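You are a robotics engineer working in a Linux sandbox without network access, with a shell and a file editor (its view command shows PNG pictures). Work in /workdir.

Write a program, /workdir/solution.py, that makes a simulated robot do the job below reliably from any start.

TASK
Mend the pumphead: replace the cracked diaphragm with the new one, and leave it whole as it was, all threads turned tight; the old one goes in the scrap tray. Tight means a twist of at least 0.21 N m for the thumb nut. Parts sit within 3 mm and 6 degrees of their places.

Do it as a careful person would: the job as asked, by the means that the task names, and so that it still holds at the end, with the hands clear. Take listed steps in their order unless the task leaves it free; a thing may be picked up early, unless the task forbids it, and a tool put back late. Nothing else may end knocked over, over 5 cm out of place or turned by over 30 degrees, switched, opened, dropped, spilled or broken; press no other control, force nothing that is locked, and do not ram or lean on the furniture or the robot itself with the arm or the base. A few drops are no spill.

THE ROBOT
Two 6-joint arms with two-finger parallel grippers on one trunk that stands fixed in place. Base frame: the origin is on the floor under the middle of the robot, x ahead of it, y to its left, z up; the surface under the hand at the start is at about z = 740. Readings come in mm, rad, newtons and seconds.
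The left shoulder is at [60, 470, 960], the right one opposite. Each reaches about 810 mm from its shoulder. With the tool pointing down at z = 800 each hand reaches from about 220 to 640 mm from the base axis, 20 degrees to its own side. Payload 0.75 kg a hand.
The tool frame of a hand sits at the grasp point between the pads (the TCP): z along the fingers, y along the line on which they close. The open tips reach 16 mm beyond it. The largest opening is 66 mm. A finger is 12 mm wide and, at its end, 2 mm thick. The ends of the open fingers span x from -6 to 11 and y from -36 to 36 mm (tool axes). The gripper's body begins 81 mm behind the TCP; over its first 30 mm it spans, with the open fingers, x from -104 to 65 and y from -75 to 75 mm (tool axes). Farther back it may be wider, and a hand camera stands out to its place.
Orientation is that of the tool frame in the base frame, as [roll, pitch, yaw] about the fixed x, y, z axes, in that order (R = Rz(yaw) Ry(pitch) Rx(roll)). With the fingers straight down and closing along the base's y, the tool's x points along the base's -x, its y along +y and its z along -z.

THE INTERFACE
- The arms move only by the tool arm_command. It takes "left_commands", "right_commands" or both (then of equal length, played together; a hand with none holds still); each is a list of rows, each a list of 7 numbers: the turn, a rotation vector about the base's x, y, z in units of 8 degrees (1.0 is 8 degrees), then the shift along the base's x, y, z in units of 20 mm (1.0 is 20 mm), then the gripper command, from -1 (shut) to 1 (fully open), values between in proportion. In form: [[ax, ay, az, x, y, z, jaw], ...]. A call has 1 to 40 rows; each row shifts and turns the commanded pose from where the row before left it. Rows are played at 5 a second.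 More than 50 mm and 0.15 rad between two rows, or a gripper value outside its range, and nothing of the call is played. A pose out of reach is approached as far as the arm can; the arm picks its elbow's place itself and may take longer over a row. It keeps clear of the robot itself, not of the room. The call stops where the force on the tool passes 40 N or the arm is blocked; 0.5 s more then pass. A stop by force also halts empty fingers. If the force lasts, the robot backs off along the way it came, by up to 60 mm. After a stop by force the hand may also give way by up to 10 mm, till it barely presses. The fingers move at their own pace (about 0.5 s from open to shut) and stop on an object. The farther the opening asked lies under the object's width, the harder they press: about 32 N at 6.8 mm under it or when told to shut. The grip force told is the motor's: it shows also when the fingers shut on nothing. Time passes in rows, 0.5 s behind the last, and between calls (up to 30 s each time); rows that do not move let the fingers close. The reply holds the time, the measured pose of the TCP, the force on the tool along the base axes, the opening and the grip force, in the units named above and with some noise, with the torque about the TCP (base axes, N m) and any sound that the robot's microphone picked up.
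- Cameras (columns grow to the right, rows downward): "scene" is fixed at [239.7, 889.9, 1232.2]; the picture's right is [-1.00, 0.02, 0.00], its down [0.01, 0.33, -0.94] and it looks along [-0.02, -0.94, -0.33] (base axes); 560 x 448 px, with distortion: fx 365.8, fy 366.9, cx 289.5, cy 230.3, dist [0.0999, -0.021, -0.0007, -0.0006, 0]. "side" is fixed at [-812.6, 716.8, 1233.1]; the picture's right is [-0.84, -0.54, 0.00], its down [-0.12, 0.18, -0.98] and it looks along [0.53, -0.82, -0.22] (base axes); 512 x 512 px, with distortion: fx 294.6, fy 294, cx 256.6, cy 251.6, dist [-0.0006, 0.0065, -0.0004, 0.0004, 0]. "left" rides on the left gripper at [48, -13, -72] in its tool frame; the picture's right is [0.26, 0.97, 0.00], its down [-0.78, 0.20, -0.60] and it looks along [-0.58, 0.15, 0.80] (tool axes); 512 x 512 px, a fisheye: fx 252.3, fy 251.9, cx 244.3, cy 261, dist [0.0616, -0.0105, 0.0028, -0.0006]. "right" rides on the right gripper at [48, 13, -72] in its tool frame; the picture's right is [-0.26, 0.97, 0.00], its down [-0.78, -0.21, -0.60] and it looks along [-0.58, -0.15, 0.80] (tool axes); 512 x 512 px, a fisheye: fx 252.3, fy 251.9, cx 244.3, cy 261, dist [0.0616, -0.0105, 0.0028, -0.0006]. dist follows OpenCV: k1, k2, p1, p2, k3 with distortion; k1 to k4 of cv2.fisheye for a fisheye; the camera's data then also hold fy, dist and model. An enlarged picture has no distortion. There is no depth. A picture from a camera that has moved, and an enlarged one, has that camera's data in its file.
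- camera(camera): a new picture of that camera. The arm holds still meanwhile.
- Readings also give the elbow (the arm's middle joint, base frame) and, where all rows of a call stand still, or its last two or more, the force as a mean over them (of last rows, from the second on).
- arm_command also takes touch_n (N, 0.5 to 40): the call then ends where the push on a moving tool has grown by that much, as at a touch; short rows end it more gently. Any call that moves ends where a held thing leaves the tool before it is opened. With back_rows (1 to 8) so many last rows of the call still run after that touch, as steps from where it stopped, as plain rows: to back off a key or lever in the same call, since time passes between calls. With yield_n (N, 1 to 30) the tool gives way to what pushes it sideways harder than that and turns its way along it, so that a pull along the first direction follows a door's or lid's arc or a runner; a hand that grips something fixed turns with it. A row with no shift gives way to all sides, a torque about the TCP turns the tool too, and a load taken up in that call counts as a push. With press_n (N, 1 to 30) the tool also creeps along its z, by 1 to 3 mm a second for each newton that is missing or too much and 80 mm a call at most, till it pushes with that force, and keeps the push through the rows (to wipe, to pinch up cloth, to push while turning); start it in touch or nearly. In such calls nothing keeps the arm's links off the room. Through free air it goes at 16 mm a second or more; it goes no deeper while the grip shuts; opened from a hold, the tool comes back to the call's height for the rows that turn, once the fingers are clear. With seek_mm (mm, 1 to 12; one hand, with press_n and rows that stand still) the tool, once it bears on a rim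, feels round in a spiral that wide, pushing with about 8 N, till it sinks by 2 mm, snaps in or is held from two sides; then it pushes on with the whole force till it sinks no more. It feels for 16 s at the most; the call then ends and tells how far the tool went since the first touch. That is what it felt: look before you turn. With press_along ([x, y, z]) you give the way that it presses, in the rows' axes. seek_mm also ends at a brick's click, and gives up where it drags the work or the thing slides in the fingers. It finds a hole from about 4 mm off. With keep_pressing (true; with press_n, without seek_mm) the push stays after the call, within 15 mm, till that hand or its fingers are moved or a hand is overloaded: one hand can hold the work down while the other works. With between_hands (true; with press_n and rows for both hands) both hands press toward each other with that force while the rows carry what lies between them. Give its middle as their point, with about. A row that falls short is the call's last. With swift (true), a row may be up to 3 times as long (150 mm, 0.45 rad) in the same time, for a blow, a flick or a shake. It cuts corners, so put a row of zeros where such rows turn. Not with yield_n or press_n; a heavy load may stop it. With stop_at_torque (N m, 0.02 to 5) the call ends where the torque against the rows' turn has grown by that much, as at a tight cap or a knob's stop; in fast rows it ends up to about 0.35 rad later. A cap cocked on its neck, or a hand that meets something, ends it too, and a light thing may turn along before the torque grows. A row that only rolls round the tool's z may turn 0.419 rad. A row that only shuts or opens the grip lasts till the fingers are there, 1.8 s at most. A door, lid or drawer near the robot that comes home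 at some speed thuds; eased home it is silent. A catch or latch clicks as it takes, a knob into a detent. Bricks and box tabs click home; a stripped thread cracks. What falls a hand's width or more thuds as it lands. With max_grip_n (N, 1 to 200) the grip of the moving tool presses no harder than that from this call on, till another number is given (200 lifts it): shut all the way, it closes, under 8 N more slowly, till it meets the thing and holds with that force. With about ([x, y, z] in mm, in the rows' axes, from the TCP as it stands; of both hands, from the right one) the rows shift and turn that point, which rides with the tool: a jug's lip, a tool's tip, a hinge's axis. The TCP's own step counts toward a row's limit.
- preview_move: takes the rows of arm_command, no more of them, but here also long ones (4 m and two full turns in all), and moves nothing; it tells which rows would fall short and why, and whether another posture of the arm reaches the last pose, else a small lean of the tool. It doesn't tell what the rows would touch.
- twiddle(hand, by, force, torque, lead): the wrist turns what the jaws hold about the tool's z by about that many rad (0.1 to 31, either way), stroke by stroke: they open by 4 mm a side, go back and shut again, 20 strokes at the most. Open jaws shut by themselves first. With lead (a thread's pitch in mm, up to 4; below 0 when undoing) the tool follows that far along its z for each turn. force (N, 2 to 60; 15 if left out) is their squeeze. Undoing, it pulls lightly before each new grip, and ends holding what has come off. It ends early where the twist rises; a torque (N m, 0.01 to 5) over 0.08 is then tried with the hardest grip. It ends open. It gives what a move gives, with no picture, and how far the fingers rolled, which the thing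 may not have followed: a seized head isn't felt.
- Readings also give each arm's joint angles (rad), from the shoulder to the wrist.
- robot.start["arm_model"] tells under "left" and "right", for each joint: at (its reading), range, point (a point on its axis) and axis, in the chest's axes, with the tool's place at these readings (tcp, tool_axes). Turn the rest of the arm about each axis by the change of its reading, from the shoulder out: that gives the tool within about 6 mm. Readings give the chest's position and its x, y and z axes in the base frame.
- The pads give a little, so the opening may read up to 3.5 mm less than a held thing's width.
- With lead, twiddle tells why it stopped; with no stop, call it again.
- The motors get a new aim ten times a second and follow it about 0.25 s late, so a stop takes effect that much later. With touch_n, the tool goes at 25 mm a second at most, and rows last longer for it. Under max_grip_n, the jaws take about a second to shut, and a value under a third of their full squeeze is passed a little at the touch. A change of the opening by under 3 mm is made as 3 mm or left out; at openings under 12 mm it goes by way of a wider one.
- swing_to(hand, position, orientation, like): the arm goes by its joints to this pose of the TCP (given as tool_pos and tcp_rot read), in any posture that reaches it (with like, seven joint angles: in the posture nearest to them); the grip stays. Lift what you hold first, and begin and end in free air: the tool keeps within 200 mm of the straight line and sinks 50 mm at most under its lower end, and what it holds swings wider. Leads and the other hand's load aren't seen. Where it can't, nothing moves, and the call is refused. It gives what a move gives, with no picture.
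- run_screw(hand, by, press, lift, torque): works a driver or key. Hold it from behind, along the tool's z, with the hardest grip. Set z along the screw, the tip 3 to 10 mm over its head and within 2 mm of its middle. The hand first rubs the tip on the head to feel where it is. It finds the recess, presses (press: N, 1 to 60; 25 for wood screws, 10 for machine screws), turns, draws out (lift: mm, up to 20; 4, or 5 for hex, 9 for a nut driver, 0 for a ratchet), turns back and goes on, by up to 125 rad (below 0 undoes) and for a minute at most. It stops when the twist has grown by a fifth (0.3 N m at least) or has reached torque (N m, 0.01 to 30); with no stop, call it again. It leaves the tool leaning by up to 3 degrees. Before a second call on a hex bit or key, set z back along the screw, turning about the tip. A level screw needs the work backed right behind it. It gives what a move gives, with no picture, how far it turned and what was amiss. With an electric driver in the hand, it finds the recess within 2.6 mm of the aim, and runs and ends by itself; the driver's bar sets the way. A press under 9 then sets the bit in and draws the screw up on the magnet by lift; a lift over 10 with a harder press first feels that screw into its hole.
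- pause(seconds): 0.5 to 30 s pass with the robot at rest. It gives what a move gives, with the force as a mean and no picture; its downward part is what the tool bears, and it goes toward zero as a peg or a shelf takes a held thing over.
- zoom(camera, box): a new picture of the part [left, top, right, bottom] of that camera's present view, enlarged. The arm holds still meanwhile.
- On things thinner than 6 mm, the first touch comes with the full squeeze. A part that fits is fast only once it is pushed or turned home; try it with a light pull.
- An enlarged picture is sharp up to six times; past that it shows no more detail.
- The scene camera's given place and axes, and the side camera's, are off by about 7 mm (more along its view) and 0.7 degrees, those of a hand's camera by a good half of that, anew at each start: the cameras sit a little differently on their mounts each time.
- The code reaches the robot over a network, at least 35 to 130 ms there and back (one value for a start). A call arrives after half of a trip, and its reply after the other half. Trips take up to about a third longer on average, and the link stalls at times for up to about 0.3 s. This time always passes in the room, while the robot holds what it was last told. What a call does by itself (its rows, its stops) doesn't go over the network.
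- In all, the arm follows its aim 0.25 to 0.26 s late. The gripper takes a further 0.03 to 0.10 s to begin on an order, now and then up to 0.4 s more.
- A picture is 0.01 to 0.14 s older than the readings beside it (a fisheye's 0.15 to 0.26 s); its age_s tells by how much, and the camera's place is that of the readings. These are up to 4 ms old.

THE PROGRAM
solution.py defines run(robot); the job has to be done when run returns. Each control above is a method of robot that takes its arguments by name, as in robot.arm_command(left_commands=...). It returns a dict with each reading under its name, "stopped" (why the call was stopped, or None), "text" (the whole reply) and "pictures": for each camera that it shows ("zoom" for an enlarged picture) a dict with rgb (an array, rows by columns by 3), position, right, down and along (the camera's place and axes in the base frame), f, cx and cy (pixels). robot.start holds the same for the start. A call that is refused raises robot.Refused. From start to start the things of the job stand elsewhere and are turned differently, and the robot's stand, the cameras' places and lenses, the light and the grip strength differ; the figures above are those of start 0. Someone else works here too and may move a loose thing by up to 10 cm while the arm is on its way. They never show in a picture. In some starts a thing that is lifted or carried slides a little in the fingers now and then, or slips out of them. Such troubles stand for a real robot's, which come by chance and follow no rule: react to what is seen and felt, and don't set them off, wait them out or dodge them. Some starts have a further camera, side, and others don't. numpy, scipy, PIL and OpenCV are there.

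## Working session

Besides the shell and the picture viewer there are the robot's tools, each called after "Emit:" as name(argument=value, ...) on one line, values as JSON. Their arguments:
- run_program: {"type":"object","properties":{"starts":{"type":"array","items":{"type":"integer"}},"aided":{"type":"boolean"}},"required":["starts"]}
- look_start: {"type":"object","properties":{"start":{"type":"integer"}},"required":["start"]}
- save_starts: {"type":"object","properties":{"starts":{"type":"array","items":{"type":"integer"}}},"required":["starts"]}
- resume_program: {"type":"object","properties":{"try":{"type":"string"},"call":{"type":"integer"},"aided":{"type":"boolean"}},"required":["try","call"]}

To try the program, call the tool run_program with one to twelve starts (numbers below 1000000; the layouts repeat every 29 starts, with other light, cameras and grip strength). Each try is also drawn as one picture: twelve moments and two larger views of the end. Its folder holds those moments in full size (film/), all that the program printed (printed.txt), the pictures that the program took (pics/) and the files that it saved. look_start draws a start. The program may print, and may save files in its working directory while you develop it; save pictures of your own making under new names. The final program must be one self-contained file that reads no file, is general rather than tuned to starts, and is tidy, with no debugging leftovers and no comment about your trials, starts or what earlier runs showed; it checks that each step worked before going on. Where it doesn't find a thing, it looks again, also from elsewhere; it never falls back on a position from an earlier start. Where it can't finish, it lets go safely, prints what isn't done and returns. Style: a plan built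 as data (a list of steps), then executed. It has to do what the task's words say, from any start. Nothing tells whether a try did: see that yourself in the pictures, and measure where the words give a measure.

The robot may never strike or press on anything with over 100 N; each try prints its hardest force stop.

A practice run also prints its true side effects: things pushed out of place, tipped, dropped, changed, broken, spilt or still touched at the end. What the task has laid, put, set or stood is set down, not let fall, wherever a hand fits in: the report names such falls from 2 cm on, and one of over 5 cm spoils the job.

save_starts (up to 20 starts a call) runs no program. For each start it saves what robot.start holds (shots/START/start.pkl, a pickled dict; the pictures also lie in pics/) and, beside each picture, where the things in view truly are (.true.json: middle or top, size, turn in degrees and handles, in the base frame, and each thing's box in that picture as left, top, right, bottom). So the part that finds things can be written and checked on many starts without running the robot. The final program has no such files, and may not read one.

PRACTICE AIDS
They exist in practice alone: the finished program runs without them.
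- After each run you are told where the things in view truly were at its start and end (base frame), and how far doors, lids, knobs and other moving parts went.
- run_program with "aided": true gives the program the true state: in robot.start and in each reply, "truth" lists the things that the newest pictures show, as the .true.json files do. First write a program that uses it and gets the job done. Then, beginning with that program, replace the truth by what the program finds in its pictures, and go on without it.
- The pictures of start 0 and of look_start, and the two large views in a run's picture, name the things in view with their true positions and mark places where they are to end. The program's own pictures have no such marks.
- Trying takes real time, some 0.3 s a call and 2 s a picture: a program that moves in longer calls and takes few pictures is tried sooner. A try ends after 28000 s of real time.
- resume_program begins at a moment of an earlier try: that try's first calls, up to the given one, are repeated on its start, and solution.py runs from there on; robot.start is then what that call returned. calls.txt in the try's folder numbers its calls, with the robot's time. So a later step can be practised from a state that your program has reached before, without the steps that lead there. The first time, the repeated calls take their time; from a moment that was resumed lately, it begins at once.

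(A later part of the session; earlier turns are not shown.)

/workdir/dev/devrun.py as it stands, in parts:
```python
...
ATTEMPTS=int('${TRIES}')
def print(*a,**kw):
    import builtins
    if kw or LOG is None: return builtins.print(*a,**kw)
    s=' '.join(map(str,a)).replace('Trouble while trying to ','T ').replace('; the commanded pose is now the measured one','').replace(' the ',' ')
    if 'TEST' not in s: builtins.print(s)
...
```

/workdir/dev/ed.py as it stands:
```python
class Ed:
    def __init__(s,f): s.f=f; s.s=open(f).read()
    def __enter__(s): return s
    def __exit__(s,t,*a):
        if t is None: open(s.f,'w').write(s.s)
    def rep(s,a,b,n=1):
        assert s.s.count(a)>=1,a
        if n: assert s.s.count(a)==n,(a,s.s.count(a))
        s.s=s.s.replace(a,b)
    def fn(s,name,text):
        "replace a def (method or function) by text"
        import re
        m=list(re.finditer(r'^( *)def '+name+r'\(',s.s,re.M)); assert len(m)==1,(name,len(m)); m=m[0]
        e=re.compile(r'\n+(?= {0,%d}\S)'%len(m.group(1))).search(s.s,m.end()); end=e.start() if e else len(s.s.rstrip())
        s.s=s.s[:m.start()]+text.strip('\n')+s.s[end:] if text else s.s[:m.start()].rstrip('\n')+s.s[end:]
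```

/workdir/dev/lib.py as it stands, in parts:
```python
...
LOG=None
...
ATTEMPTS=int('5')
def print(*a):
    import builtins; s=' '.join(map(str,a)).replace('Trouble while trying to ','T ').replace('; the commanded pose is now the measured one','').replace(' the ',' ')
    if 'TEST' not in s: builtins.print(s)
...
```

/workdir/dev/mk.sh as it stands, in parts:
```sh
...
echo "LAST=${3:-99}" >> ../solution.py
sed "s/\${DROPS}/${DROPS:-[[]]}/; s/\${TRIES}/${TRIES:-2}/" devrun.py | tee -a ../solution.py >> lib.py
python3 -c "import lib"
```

```bash
cd /workdir/dev && python3 - <<'E'
from ed import Ed
with Ed('devrun.py') as e:
    e.rep("def print(*a):\n    import builtins; s=","def print(*a,**kw):\n    import builtins\n    if kw or LOG is None: return builtins.print(*a,**kw)\n    s=")
E
cat head.py things.py arm.py
```

```text
"""Mends the pump head: takes it apart, swaps the cracked diaphragm for the new one and builds it up again."""

import functools
import itertools
from dataclasses import dataclass

import cv2
import numpy as np
from scipy import ndimage
from scipy.optimize import least_squares
from scipy.spatial import ConvexHull
from scipy.spatial.transform import Rotation


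# ---------------------------------------------------------------- the things
# Lengths are in mm. The pump's frame has its origin on the bench under the head, z up and the motor toward -y.

UP = np.array([0.0, 0.0, 1.0])
BENCH_HEIGHT = 740.0
STUDS, STUD_TOP, BODY_TOP = (39, -39), 139.0, 94.0


def ring(cue, middle, height, inner, outer, count=12):
    """Pairs of points between which a cue drops, round a circle."""
    spokes = [np.array([np.cos(a), np.sin(a)]) for a in np.linspace(0, 2 * np.pi, count, endpoint=False)]
    return [(cue, height, middle + inner * spoke, middle + outer * spoke) for spoke in spokes]


def border(cue, half, height, inward, outward):
    """Pairs of points between which a cue drops, round a rectangle."""
    pairs = []
    for out in np.vstack([np.eye(2), -np.eye(2)]):
        for along in (-0.7, -0.25, 0.25, 0.7):
            edge = (out + along * out[::-1]) * half
            pairs.append((cue, height, edge - inward * out, edge + outward * out))
    return pairs


def tipped(angle, middle, height, count=8):
    """Poses that lean to all sides, with the point so far up the thing's axis at this height."""
    return [frame(UP * height, rot(angle * np.array([np.cos(a), np.sin(a), 0]))) @ frame(UP * -middle)
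            for a in np.linspace(0, 2 * np.pi, count, endpoint=False)]


@dataclass(eq=False)
class Shape:
    """A thing's solids, the contrasts that give it away and the poses besides the level one in which it may rest."""
    solids: list
    contrasts: list
    turns: int = 1
    rests: tuple = ()
    sunk: list = None  # what shows of it in its seat
    afar: list = None  # what shows of it from high above


def diaphragm_shapes(side, top, cue, rim):
    """A diaphragm's shapes with its knob up and down."""
    knob = [Drum(side, (0, 0), 10, (13, 24.9)), Drum(top, (0, 0), 10, (24.9, 25))]
    contrasts = ring(cue, (0, 0), 12, 17, 30, 16)
    return (Shape([Drum(side, (0, 0), 24, (10, 13)), *knob], contrasts, rests=tipped(0.46, 12.5, 12.3),
                  sunk=[Drum(side, (0, 0), rim, (13, 13.1)), *knob]),
            Shape([Drum(side, (0, 0), 10, (0, 12)), Drum(side, (0, 0), 24, (12, 15)), Drum(STEEL, (0, 0), 2.8, (15, 25))],
                  contrasts))


def plate_shape(valves, recesses):
    """The valve plate's shape with these valves and recesses along its upper face."""
    mark = Box(RED, (-28.2, -28), (-3, 3), (0.5, 19.5))
    holes = [*((DARK, y, 9.5) for y in valves), *((STEEL, y, 12) for y in recesses), *((DARK, y, 4.5) for y in STUDS)]
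    return Shape([Box(WHITE, (-28, 28), (-52, 52), (0, 20)), mark, *[Drum(GOLD, (0, y), 8, (20, 20.2)) for y in valves]],
                 border(3, (28, 52), 16, 10, 14), 12, tipped(0.3, 10, 20, 4),
                 afar=[Box(STEEL, (-28, 28), (-52, 52), (0, 19.9)), Box(WHITE_TOP, (-28, 28), (-52, 52), (19.9, 20), False),
                       mark, *[Drum(paint, (0, y), radius, (20, 20.1)) for paint, y, radius in holes]])


def cover_shape(words):
    """The head cover's shape with words of these spans on its upper face."""
    solids = [Box(GREEN, (-28, 28), (-52, 52), (0.3, 16)), Box(RED, (-28.2, -28), (-3, 3), (0.5, 15.5)),
              Drum(GOLD, (0, 8), 4.3, (52, 72), 1), Drum(GOLD, (0, 8), 4.3, (-72, -52), 1)]
    return Shape(solids, border(0, (28, 52), 8, 7, 14) + ring(1, (0, 63), 8, 0, 16, 4) + ring(1, (0, -63), 8, 0, 16, 4),
                 12, tipped(0.3, 8, 18, 4), afar=solids + [Box(LETTERS, (-15.2, -8.6), span, (16, 16.1)) for span in words])


def nut_shape(tiers, rests):
    """The thumb nut's shape; each tier has a radius, a bottom and a top."""
    solids = [solid for radius, low, high in tiers for solid in
              (Drum(GOLD, (0, 0), radius, (low, high - 0.1)), Drum(GOLD_TOP, (0, 0), radius, (high - 0.1, high)))]
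    return Shape(solids, ring(1, (0, 0), 12, 8, 22), rests=rests, afar=[*solids, Drum(DARK, (0, 0), 4, (17, 17.1))])


STUD_SOLIDS = [Drum(STEEL, (0, y), 4, (BODY_TOP, STUD_TOP)) for y in STUDS]
PUMP = [Box(GREEN, (-50, 50), (-140, 60), (6, 10)), Box(GREEN, (-37.8, 37.8), (-51.8, 51.8), (10, 76.6)),
        Box(STEEL, (-34, 34), (-52, 52), (78, BODY_TOP)), Box(STEEL, (-38.2, -38), (-35.5, 35.5), (26.2, 56.6)),
        Box(RED, (-34.2, -34), (-3, 3), (78.7, 93.2)), Drum(STEEL, (0, 48), 37, (-134, -52), 1, outline=False),
        *STUD_SOLIDS]
PLATE, UPTURNED_PLATE = plate_shape((15, -15), ()), plate_shape((), (0,))
COVER, UPTURNED_COVER = cover_shape([(12.5, 22), (-21, -2)]), cover_shape([])
NUT = nut_shape([(9, 0, 6.2), (14.6, 6.2, 17)], tipped(np.pi / 2, 10, 14.6, 12))
UPTURNED_NUT = nut_shape([(14.6, 0, 10.8), (9, 10.8, 17)], ())
OLD_DIAPHRAGM, UPTURNED_OLD = diaphragm_shapes(GOLD, GOLD_TOP, 1, 24.7)
NEW_DIAPHRAGM, UPTURNED_NEW = diaphragm_shapes(WHITE, WHITE_TOP, 3, 24)
TRAY = Shape([Box(RED, (-60, 60), (-50, 50), (0, 25))], border(2, (60, 50), 15, 10, 16), 12)
TRAY_FLOOR = 4.0
TRAY_WALLS = [Box(RED, (-60, 60), (-50, 50), (0, TRAY_FLOOR)),
              *[Box(RED, x, (-50, 50), (0, 25)) for x in ((-60, -55), (55, 60))],
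              *[Box(RED, (-60, 60), y, (0, 25)) for y in ((-50, -45), (45, 50))]]
WHOLE_PUMP = Shape(PUMP + [solid.moved(place) for shape, place in
                           [(PLATE, UP * 94), (COVER, UP * 114), *[(NUT, np.array([0, y, 130])) for y in STUDS]]
                           for solid in shape.solids],
                   [pair for y in STUDS for pair in
                    ring(1, (0, y), 143, 9, 23, 8) + [(0, 136, np.array([x, 0]), np.array([0, y])) for x in (-14, 0, 14)]],
                   18, [frame(R=rot(UP * np.pi))])


def fingers(opening, paint=FINGER):
    """The hand as its camera sees it, in the tool's frame."""
    top = -40 if paint == DARK else -60
    tip = np.array([[-1.1, 0.05, 16], [8.8, 0.05, 16], [8.8, 1.8, 16], [-1.1, 1.8, 16]])
    flare = np.array([[-19.4, 5.3, -56], [11.3, 5.3, -56], [11.3, 24.2, -56], [-19.4, 24.2, -56]]) / 56
    corners = np.vstack([tip, tip + (16 - top) * flare]) + [0, opening / 2, 0]
    solids = [Box(FINGER, (-104, 30), (-75, 75), (-111, -75))]
    for side in (-1, 1):
        span = sorted(side * (opening / 2 + np.array([3, 28])))
        solids += [Wedge(paint, corners * [1, side, 1]), Drum(FINGER, (19, -52), 12.5, span, 1)]
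    return solids


@functools.lru_cache
def hand_points(opening):
    """Points all over the hand, in the tool's frame."""
    def block(x, y, z, step):
        axes = [np.linspace(low, high, int(abs(high - low) / step) + 2) for low, high in (x, y, z)]
        return np.unique(np.stack(np.meshgrid(*axes), -1).reshape(-1, 3), axis=0)

    finger = np.vstack([block((-1.1 - 0.35 * h, 8.8 + 0.2 * h), (0.1 * h, 1.8 + 0.43 * h), (16 - h, 16 - h), 8)
                        for h in range(0, 64, 7)] + [block((-22, 31), (3, 28), (-80, -42), 12)]) + [0, opening / 2, 0]
    return np.vstack([finger, finger * [1, -1, 1], block((-22, 22), (-75, 75), (-111, -81), 16),
                      block((30, 65), (-35, 35), (-111, -66), 16), block((-104, -22), (-30, 30), (-150, -104), 20),
                      block((-32, 32), (-40, 40), (-230, -111), 25)])


CELL = 2.5
GRID = np.dstack(np.meshgrid(*[np.arange(-180, 181) * CELL] * 2, indexing="ij"))


def cell(points):
    """The grid's indices at these places."""
    return tuple(np.moveaxis(np.clip(np.rint(points[..., :2] / CELL) + len(GRID) // 2, 0, len(GRID) - 1).astype(int), -1, 0))


class View:
    """A hand camera's picture, with where the camera was and what of the hand is in its way."""

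    def __init__(self, pic, camera, hand):
        self.pic, self.camera, self.hand = pic, camera, hand
        self.coarse = np.dstack(np.meshgrid(*[np.arange(0, n, 4) + 1.5 for n in pic.rgb.shape[1::-1]]))

    def scene(self, things):
        return self.hand + [(solids, inv(self.camera) @ T) for solids, T in things]

    def range(self, others=()):
        """How far each pixel sees before the hand or one of these things is in its way."""
        depth = cast(self.scene(others), self.pic.rays(self.coarse).reshape(-1, 3))[0].reshape(self.coarse.shape[:2])
        depth = ndimage.minimum_filter(np.minimum(depth, 1000) * self.pic.shows(self.coarse), 3)
        return np.kron(depth, np.ones((4, 4))).astype(np.float32)

    def pixels(self, places, height):
        return self.pic.project(apply(inv(self.camera), np.insert(places, 2, height, axis=-1)))

    def fit(self, solids, guess, spread, others=(), **options):
        fit = Fit(self.pic, solids, inv(self.camera) @ guess, spread, self.scene(others), **options)
        fit.place = self.camera @ fit.pose
        return fit

    def roughly(self, solids, guess, far=22):
        """The guess, turned about the camera so that its green and gold lie on those of the picture."""
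        T = inv(self.camera) @ guess
        paint = cast([(solids, T), *self.hand], self.pic.rays(self.coarse).reshape(-1, 3))[1].reshape(self.coarse.shape[:2])
        masks, score = CUE[paint, :2].astype(np.float32), 0
        if not masks.any():
            return guess
        for cue, weight in ((0, 1), (1, 3)):
            seen = np.pad(cv2.resize(self.pic.cues[..., cue], paint.shape[::-1], interpolation=cv2.INTER_AREA), far)
            mask = masks[..., cue] - cv2.GaussianBlur(masks[..., cue], (0, 0), 5)
            score = score + weight * cv2.matchTemplate(seen, mask, cv2.TM_CCORR)
        shift = 4 * (np.array(np.unravel_index(score.argmax(), score.shape))[::-1] - far)
        middle = self.coarse[masks.any(2)].mean(0)
        return self.camera @ frame(R=rot(np.cross(self.pic.rays(middle), self.pic.rays(middle + shift)))) @ T

    def candidates(self, shape, floor, others):
        """Places and turns on the floor at which the picture has the shape's contrasts, the best first."""
        grid, maps, seen_range = GRID + self.camera[:2, 3], {}, self.range(others)
        for cue, height in {pair[:2] for pair in shape.contrasts}:
            uv = self.pixels(grid, floor + height)
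            distance = np.hypot(np.linalg.norm(GRID, axis=2), self.camera[2, 3] - floor - height)
            values = sample(self.pic.cues[..., cue], uv) * (12 if cue == 3 else 1.3)
            values[sample(seen_range, uv) < distance] = np.nan
            maps[cue, height] = np.pad(values, 45, constant_values=np.nan)
        scores, turns = [], [rot(UP * np.pi * k / shape.turns) for k in range(shape.turns)]
        for R in turns:
            total = 0
            for cue, height, *pair in shape.contrasts:
                inner, outer = (maps[cue, height][i:i + len(grid), j:j + len(grid)]
                                for i, j in np.rint(np.array(pair) @ R[:2, :2].T / CELL).astype(int) + 45)
                total = total + np.nan_to_num(np.clip(inner - outer, -1, 1), nan=0.15)
            scores.append(cv2.GaussianBlur(total / len(shape.contrasts), (0, 0), 1))
        best, turn = np.max(scores, 0), np.argmax(scores, 0)
        peaks = sorted(zip(*np.nonzero((best == ndimage.maximum_filter(best, 15)) & (best > 0.5))), key=lambda p: -best[p])
        return [frame([*grid[p], floor], turns[turn[p]]) for p in peaks[:8]]

    def resting(self, shape, guess, others=(), spread=(8, 8, 3, 1.5, 1.5, 6)):
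        """The best fit of the shape near a level pose on the floor, in whichever way it may rest there."""
        solids = shape.afar or shape.solids
        fit = best_fit(self.fit(solids, guess @ rest, spread, others) for rest in (np.eye(4), *shape.rests))
        return self.fit(solids, fit.place, (4, 4, 2, 6, 6, 3), others)

    def search(self, shapes, floor=0.0, others=(), **options):
        """Every good fit of a thing that lies on the floor and has one of these shapes, the best first."""
        found = [best_fit(self.resting(shape, T, others, **options) for shape in shapes)
                 for T in self.candidates(shapes[0], floor, others)]
        return sorted((fit for fit in found if fit.share > 0.55 and fit.count > 20), key=lambda fit: -fit.share)

    def plain_cells(self):
        """The cells of the grid that look like bare bench."""
        edges = ndimage.gaussian_gradient_magnitude(self.pic.light, 1.2)
        plain = (edges < 0.012) & (self.pic.chroma < 0.12) & (self.pic.light > -0.6) & (self.range() > 200)
        plain = ndimage.binary_erosion(ndimage.binary_closing(plain), iterations=2).astype(np.float32)
        return ndimage.binary_opening(sample(plain, self.pixels(GRID, 0)) > 0.5, iterations=3)


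# ---------------------------------------------------------------- the arms

JOINTS = [0, 1, 3, 4, 5, 6]
STRETCH = 600.0
DECK_FRONT, DECK_TOP = 188.0, 858.0
TRAVEL_HEIGHT = 192.0
SLOW = 1.6  # mm a row, wherever something may be touched
JERK = np.array([0.3] * 3 + [0.0013] * 3)  # mm and rad by which any move may miss
# How far off they may be: the arm's stand, its joints' zeros, their bend under load and the camera's mount.
ERROR_SPREAD = np.r_[40, 40, 5, np.radians([0.5, 0.5, 8]), np.radians([0.1, 1, 1, 3, 2.5, 2]),
                     1e-6, 4e-3, 5e-3, 8e-3, 8e-3, 1e-6, 3, 3, 4, np.radians([0.3, 0.3, 0.3])]


class Trouble(Exception):
    """A step did not come out as it should."""


def require(condition, complaint):
    if not condition:
        raise Trouble(complaint)


def turn_between(a, b, axis):
    return np.arctan2(np.cross(a, b) @ axis, a @ b - (a @ axis) * (b @ axis))


class Arm:
    """One arm with its hand and camera. Its poses are true ones, in the frame that the pump had at first."""

    def __init__(self, robot, side):
        self.robot, self.side = robot, side
        model = robot.start["arm_model"][side]
        chest = np.array(robot.start["chest position"])
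        self.zero = np.array(model["at"])[JOINTS]
        self.limits = np.array(model["range"])[JOINTS]
        self.pivots = np.array(model["point"])[JOINTS] + chest
        self.axes = unit(np.array(model["axis"])[JOINTS])
        self.tool = frame(model["tcp"] + chest, rot(rotvec(np.array(model["tool_axes"]).T)))
        if self.axes[5] @ self.tool[:3, 2] > 0:
            self.axes[5], self.zero[5] = -self.axes[5], -self.zero[5]
        self.hand_length = np.linalg.norm(self.tool[:3, 3] - self.pivots[4])
        self.read(robot.start)
        self.aim = self.chain(self.q)[0]
        self.drift = np.zeros(6)
        self.jaw = 1.0
        self.told_mount = inv(self.aim) @ Picture(robot.start["pictures"][side]).told
        self.stand = frame(-UP * BENCH_HEIGHT)
        self.errors = np.zeros(len(ERROR_SPREAD))
        self.pump_views, self.finger_views = [], []
        self.outward = np.sign(self.pivots[1, 1])
        self.home = inv(self.stand) @ self.upright([330, 400 * self.outward, 290])
        self.at_home = False
        self.part = self.held = None
        self.headroom = np.full(GRID.shape[:2], TRAVEL_HEIGHT)

    def read(self, reply):
        told = frame(reply[f"{self.side}_tool_pos"],
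                     Rotation.from_euler("xyz", reply[f"{self.side}_tcp_rot"]).as_matrix())
        self.q = self.unchain(told)
        self.opening = reply[f"{self.side}_grip_width"]
        self.torque = -told[:3, 2] @ reply[f"{self.side}_wrist_torque"]
        self.force = reply[f"{self.side}_contact_force"]  # dev
        return reply

    def chain(self, q):
        """The tool's pose and the joints' pivots and axes at these readings, in the base frame."""
        T, pivots, axes = np.eye(4), [], []
        for pivot, axis, angle in zip(self.pivots, self.axes, q - self.zero):
            pivots.append(apply(T, pivot))
            axes.append(T[:3, :3] @ axis)
            R = rot(axis * angle)
            T = T @ frame(pivot - R @ pivot, R)
        return T @ self.tool, np.array(pivots), np.array(axes)

    def unchain(self, T):
        """The readings at which the tool has this pose in the base frame, elbow up."""
        a, (_, shoulder, elbow, _, wrist, _) = self.axes, self.pivots
        move = T @ inv(self.tool)
        goal, upper, fore = apply(move, wrist) - shoulder, elbow - shoulder, wrist - elbow
        cosine = (goal @ goal - upper @ upper - fore @ fore) / (2 * np.sqrt((upper @ upper) * (fore @ fore)))
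        d = np.zeros(6)
        d[2] = np.arccos(np.clip(cosine, -1, 1)) - turn_between(upper, fore, a[2])
        d[0] = turn_between(wrist - shoulder, goal, a[0])
        d[1] = turn_between(upper + rot(a[2] * d[2]) @ fore, rot(-a[0] * d[0]) @ goal, a[1])
        rest = (rot(a[0] * d[0]) @ rot(a[1] * d[1]) @ rot(a[2] * d[2])).T @ move[:3, :3]
        bend = turn_between(a[3], a[5], a[4])
        d[4] = np.sign(bend) * np.arccos(np.clip(a[3] @ rest @ a[5], -1, 1)) - bend
        d[3] = turn_between(rot(a[4] * d[4]) @ a[5], rest @ a[5], a[3])
        d[5] = turn_between(a[4], (rot(a[3] * d[3]) @ rot(a[4] * d[4])).T @ rest @ a[4], a[5])
        return (self.zero + d + np.pi) % (2 * np.pi) - np.pi

    @property
    def base(self):
        return motion(self.errors[:6]) @ self.stand

    @property
    def mount(self):
        return motion(self.errors[18:]) @ self.told_mount

    @property
    def shoulder(self):
        return apply(self.base, self.pivots[1])

    @property
    def pose(self):
        return self.place(self.q)

    def load(self, q):
        """About the torque that the arm's weight puts on each joint."""
        T, pivots, axes = self.chain(q)
        lumps = (np.array([pivots[1], pivots[2], pivots[4]]) + [pivots[2], pivots[4], T[:3, 3]]) / 2
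        levers = np.array([(lumps[first:] - pivot).sum(0) for first, pivot in zip((0, 0, 1, 2, 2, 2), pivots)])
        return 0.008 * (levers[:, 0] * axes[:, 1] - levers[:, 1] * axes[:, 0])

    def misreading(self, q):
        """How far the joints truly are from their readings: an offset, and a bend under load."""
        return self.errors[6:12] + self.errors[12:18] * self.load(q)

    def softness(self, q):
        """How far each joint sags from its aim, and the play that friction leaves to either side of that."""
        load = self.load(q)[1]
        return np.array([[0, 1.5 + 2.45 * load, 7.5, 0, 0, 0], [2.0, 3 + 1.7 * load, 9, 3.5, 4, 2]]) * 1e-3

    def place(self, q):
        return self.base @ self.chain(q + self.misreading(q))[0]

    def joints_for(self, T):
        true = self.unchain(inv(self.base) @ T)
        return true - self.misreading(true - self.misreading(true))

    def distance(self, T):
        return np.linalg.norm((T[:3, 3] - self.shoulder)[:2])

    def stretch(self, T):
        return np.linalg.norm(T[:3, 3] - self.hand_length * T[:3, 2] - self.shoulder)

    def reaches(self, T, opening, spare=0):
        """Whether the joints allow the pose, with the hand clear of the robot's own deck."""
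        if self.stretch(T) > STRETCH:
            return False
        q = self.joints_for(T)
        x, _, z = apply(self.chain(q)[0], hand_points(opening)).T
        return not ((x < DECK_FRONT + spare) & (z < DECK_TOP)).any() and (np.abs(q - self.limits.mean(1))
                                                                  < np.ptp(self.limits, axis=1) / 2 - 0.14).all()

    def upright(self, position, roll=0.0):
        """The pose with the fingers down at a place; at no roll, the camera is on the shoulder's side."""
        x = rot(UP * roll) @ unit((self.shoulder - position) * [1, 1, 0])
        return frame(position, np.array([x, np.cross(-UP, x), -UP]).T)

    def leaned(self, T, limit=STRETCH - 12):
        """The pose, leaning about the fingers' pads toward the shoulder just as far as the arm's reach needs."""
        pads = apply(T, UP * 11)
        step = frame(pads, rot(unit(np.cross(UP, self.shoulder - pads)) * np.radians(0.25))) @ frame(-pads)
        for _ in range(200):
            if self.stretch(T) < limit:
                break
            T = step @ T
        return T

    def lookout(self, position, roll=0.0):
        """A pose high over a place, or as near to that as the arm gets."""
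        away = (position - self.shoulder) * [1, 1, 0]
        x, y, z = position = position + unit(away) * np.clip(np.linalg.norm(away), 260, 620) - away
        return self.leaned(self.upright([x, y, max(z, self.headroom[cell(position)])], roll), 580)

    def calibrate(self):
        """Fit the arm's and the camera's errors to all sightings of the pump and of the fingers."""
        def misfit(x):
            self.errors = x * ERROR_SPREAD
            mount = self.mount
            return np.concatenate([x] + [w @ twist(self.place(q) @ mount @ T) for q, T, w in self.pump_views]
                                  + [w @ twist(mount @ T) for T, w in self.finger_views])

        misfit(least_squares(misfit, self.errors / ERROR_SPREAD, loss="soft_l1", f_scale=3, max_nfev=25).x)

    def look(self, check_mount=False):
        self.read(self.robot.pause(seconds=0.5))
        pic = Picture(self.robot.camera(camera=self.side)["pictures"][self.side])
        if check_mount:
            shifts = [np.zeros(3)] if self.finger_views else np.vstack([np.zeros(3), 5 * np.eye(3), -5 * np.eye(3)])
            fit = best_fit(Fit(pic, fingers(self.opening, DARK), inv(self.mount) @ frame(shift), (4, 4, 4, 0.3, 0.3, 0.3),
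                               reaches=(14, 10, 6, 4, 2), prior=inv(self.mount)) for shift in shifts)
            if fit.share > 0.8:
                self.finger_views.append((fit.pose, fit.trust(0.3, 0.001)))
                self.calibrate()
            note("fingers", self.side, fit.share)  # dev
        keep("look", (WHO(), self.side, self.pose, self.mount, self.opening))  # dev
        return View(pic, self.pose @ self.mount, [(fingers(self.opening), inv(self.mount))])

    def play(self, rows, **options):
        """Tells whether the rows ran to their end; any stop but one that was asked for is trouble."""
        for first in range(0, len(rows), 40):
            commands = [[float(v) for v in (*row, self.jaw)] for row in rows[first:first + 40]]
            reply = self.read(self.robot.arm_command(**{f"{self.side}_commands": commands}, **options))
            if reply["stopped"] or "out of reach" in reply["text"]:
                self.aim = self.chain(self.q - self.softness(self.q)[0] - self.drift)[0]
                if "stop_at_torque" in options and "torque" in (reply["stopped"] or ""):
                    return False
                raise Trouble(reply["stopped"] or f"the {self.side} arm fell short")
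        return True

    def send(self, aims):
        """Lead the robot's aim through these joint readings."""
        rows = []
        for aim in aims:
            T = self.chain(aim)[0]
            row = np.r_[rotvec(T @ inv(self.aim)) / np.radians(8), (T[:3, 3] - self.aim[:3, 3]) / 20]
            parts = int(max(np.linalg.norm(row[:3]) / 1.05, np.linalg.norm(row[3:]) / 2.4)) + 1
            rows += [row / parts] * parts
            self.aim = T
        self.at_home = False
        self.play(rows)

    def follow(self, path, gain=1.0, free=True, relax=True):
        """Go through joint readings, each joint's aim leading by its play; in free air, learn from the miss."""
        start = before = self.q
        aims = []
        for q in path:
            way = np.sign(q - before) * ramp(np.abs(q - before), 1e-4, 4e-4)
            sag, play = self.softness(q)
            middle = q - sag - self.drift
            aims.append(middle + gain * way * play)
            before = q
        self.send(aims + [aims[-1], middle if relax else aims[-1]])
        if free:
            moved = np.sign(self.q - start) * (np.abs(self.q - start) > 1e-3)
            miss = self.q - q + np.where(way == 0, moved, np.sign(way) - gain * way) * play
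            self.drift += 0.3 * miss / max(np.abs(miss).max() / 0.025, 1) * ((np.abs(way) == 1) | (moved != 0))

    def move(self, *goals, step=20.0, **manner):
        """Go along straight lines through the goals; the wrist rolls within its range."""
        T, q, path = self.pose, self.q, []
        for goal in goals:
            end = self.joints_for(goal)
            count = int(max(np.linalg.norm(goal[:3, 3] - T[:3, 3]) / step, abs(end[5] - q[5]) / 0.13,
                            np.linalg.norm(goal[:3, 2] - T[:3, 2]) / 0.06)) + 1
            for t in np.linspace(0, 1, count + 1)[1:]:
                between = T + t * (goal - T)
                z = unit(between[:3, 2])
                x = unit(np.cross(T[:3, 1], z))
                joints = self.joints_for(frame(between[:3, 3], np.array([x, np.cross(z, x), z]).T))
                path.append(np.r_[joints[:5], q[5] + t * (end[5] - q[5])])
            T, q = goal, end
        self.follow(path, **manner)

    def press(self, goal, step=SLOW):
        """Go slowly toward a pose, in touch or not; tells how far above it the hand stays."""
        self.move(self.leaned(goal, STRETCH), step=step, free=False)
        return self.pose[2, 3] - goal[2, 3]

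    def aloft(self, T, height=TRAVEL_HEIGHT):
        return self.leaned(raised(T, max(height - T[2, 3], 0)))

    def travel(self, goal):
        """Go to a pose over the top of everything, unless it is close by."""
        here = self.pose
        near = np.linalg.norm((goal - here)[:2, 3]) < 15 and abs(self.joints_for(goal)[5] - self.q[5]) < 0.2
        height = self.headroom[cell(np.linspace(here[:3, 3], goal[:3, 3]))].max()
        self.move(*([] if near else [self.aloft(here, height), self.aloft(goal, height)]), goal)

    def go_home(self):
        """Swing aside; from then on, the robot's aim is known exactly."""
        if not self.at_home:
            if tilt(-self.pose) > 70:
                self.move(self.pose @ frame(UP * -70), step=5, free=False)
                self.move(self.base @ self.home)
            if self.pose[2, 3] < TRAVEL_HEIGHT + 40:
                self.move(self.aloft(self.pose), self.aloft(self.pose, TRAVEL_HEIGHT + 60))
            self.read(self.robot.swing_to(hand=self.side, position=self.home[:3, 3].tolist(),
                                          orientation=Rotation.from_matrix(self.home[:3, :3]).as_euler("xyz").tolist()))
            self.aim, self.drift, self.at_home = self.home, np.zeros(6), True

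    def settle(self, goal, across=0.6, height=1.0, angle=0.7, tries=6):
        """Close in on a pose, each time with only those joints whose help outweighs their jerk."""
        weight = 1 / np.r_[across, across, height, np.radians([angle, angle, angle / 2])]
        for _ in range(tries):
            T = self.pose
            error = weight * np.r_[goal[:3, 3] - T[:3, 3], rotvec(goal @ inv(T))]
            if max(np.linalg.norm(error[:2]), *np.abs(error)) < 1:
                return
            if np.abs(self.joints_for(goal) - self.q).max() > 0.05:
                self.move(goal, step=SLOW)
                continue
            nudged = [self.place(self.q + d) for d in np.eye(6) * 1e-4]
            J = np.array([weight * np.r_[N[:3, 3] - T[:3, 3], rotvec(N @ inv(T))] for N in nudged]).T / 1e-4
            jerks = np.linalg.solve(J, np.diag(weight * JERK))
            choices = []
            for used in list(itertools.product((0, 1), repeat=6))[1:]:
                A = J * used
                step = np.linalg.solve(A.T @ A + 400 * np.eye(6), A.T @ error)
                choices.append((np.sum((A @ step - error) ** 2) + 400 * step @ step + np.sum((A @ jerks) ** 2), step))
            self.follow([self.q + min(choices, key=lambda choice: choice[0])[1]], gain=0.9)

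    def grip(self, opening, force=200):
        self.jaw = opening / 33 - 1
        self.play(np.zeros((3, 6)), max_grip_n=force)

    def roll(self, by, pace=0.36, **options):
        """Turn only the wrist's last joint; seen from above, a positive angle is anticlockwise."""
        count = int(abs(by) / pace) + 1
        turn = -self.aim[:3, 2] * by
        self.aim = frame(self.aim[:3, 3], rot(turn) @ self.aim[:3, :3])
        return self.play([np.r_[turn / count / np.radians(8), 0, 0, 0]] * count, **options)

    def roll_to(self, angle, pace=0.36, **options):
        return self.roll(angle - self.unchain(self.aim)[5], pace, **options)
```

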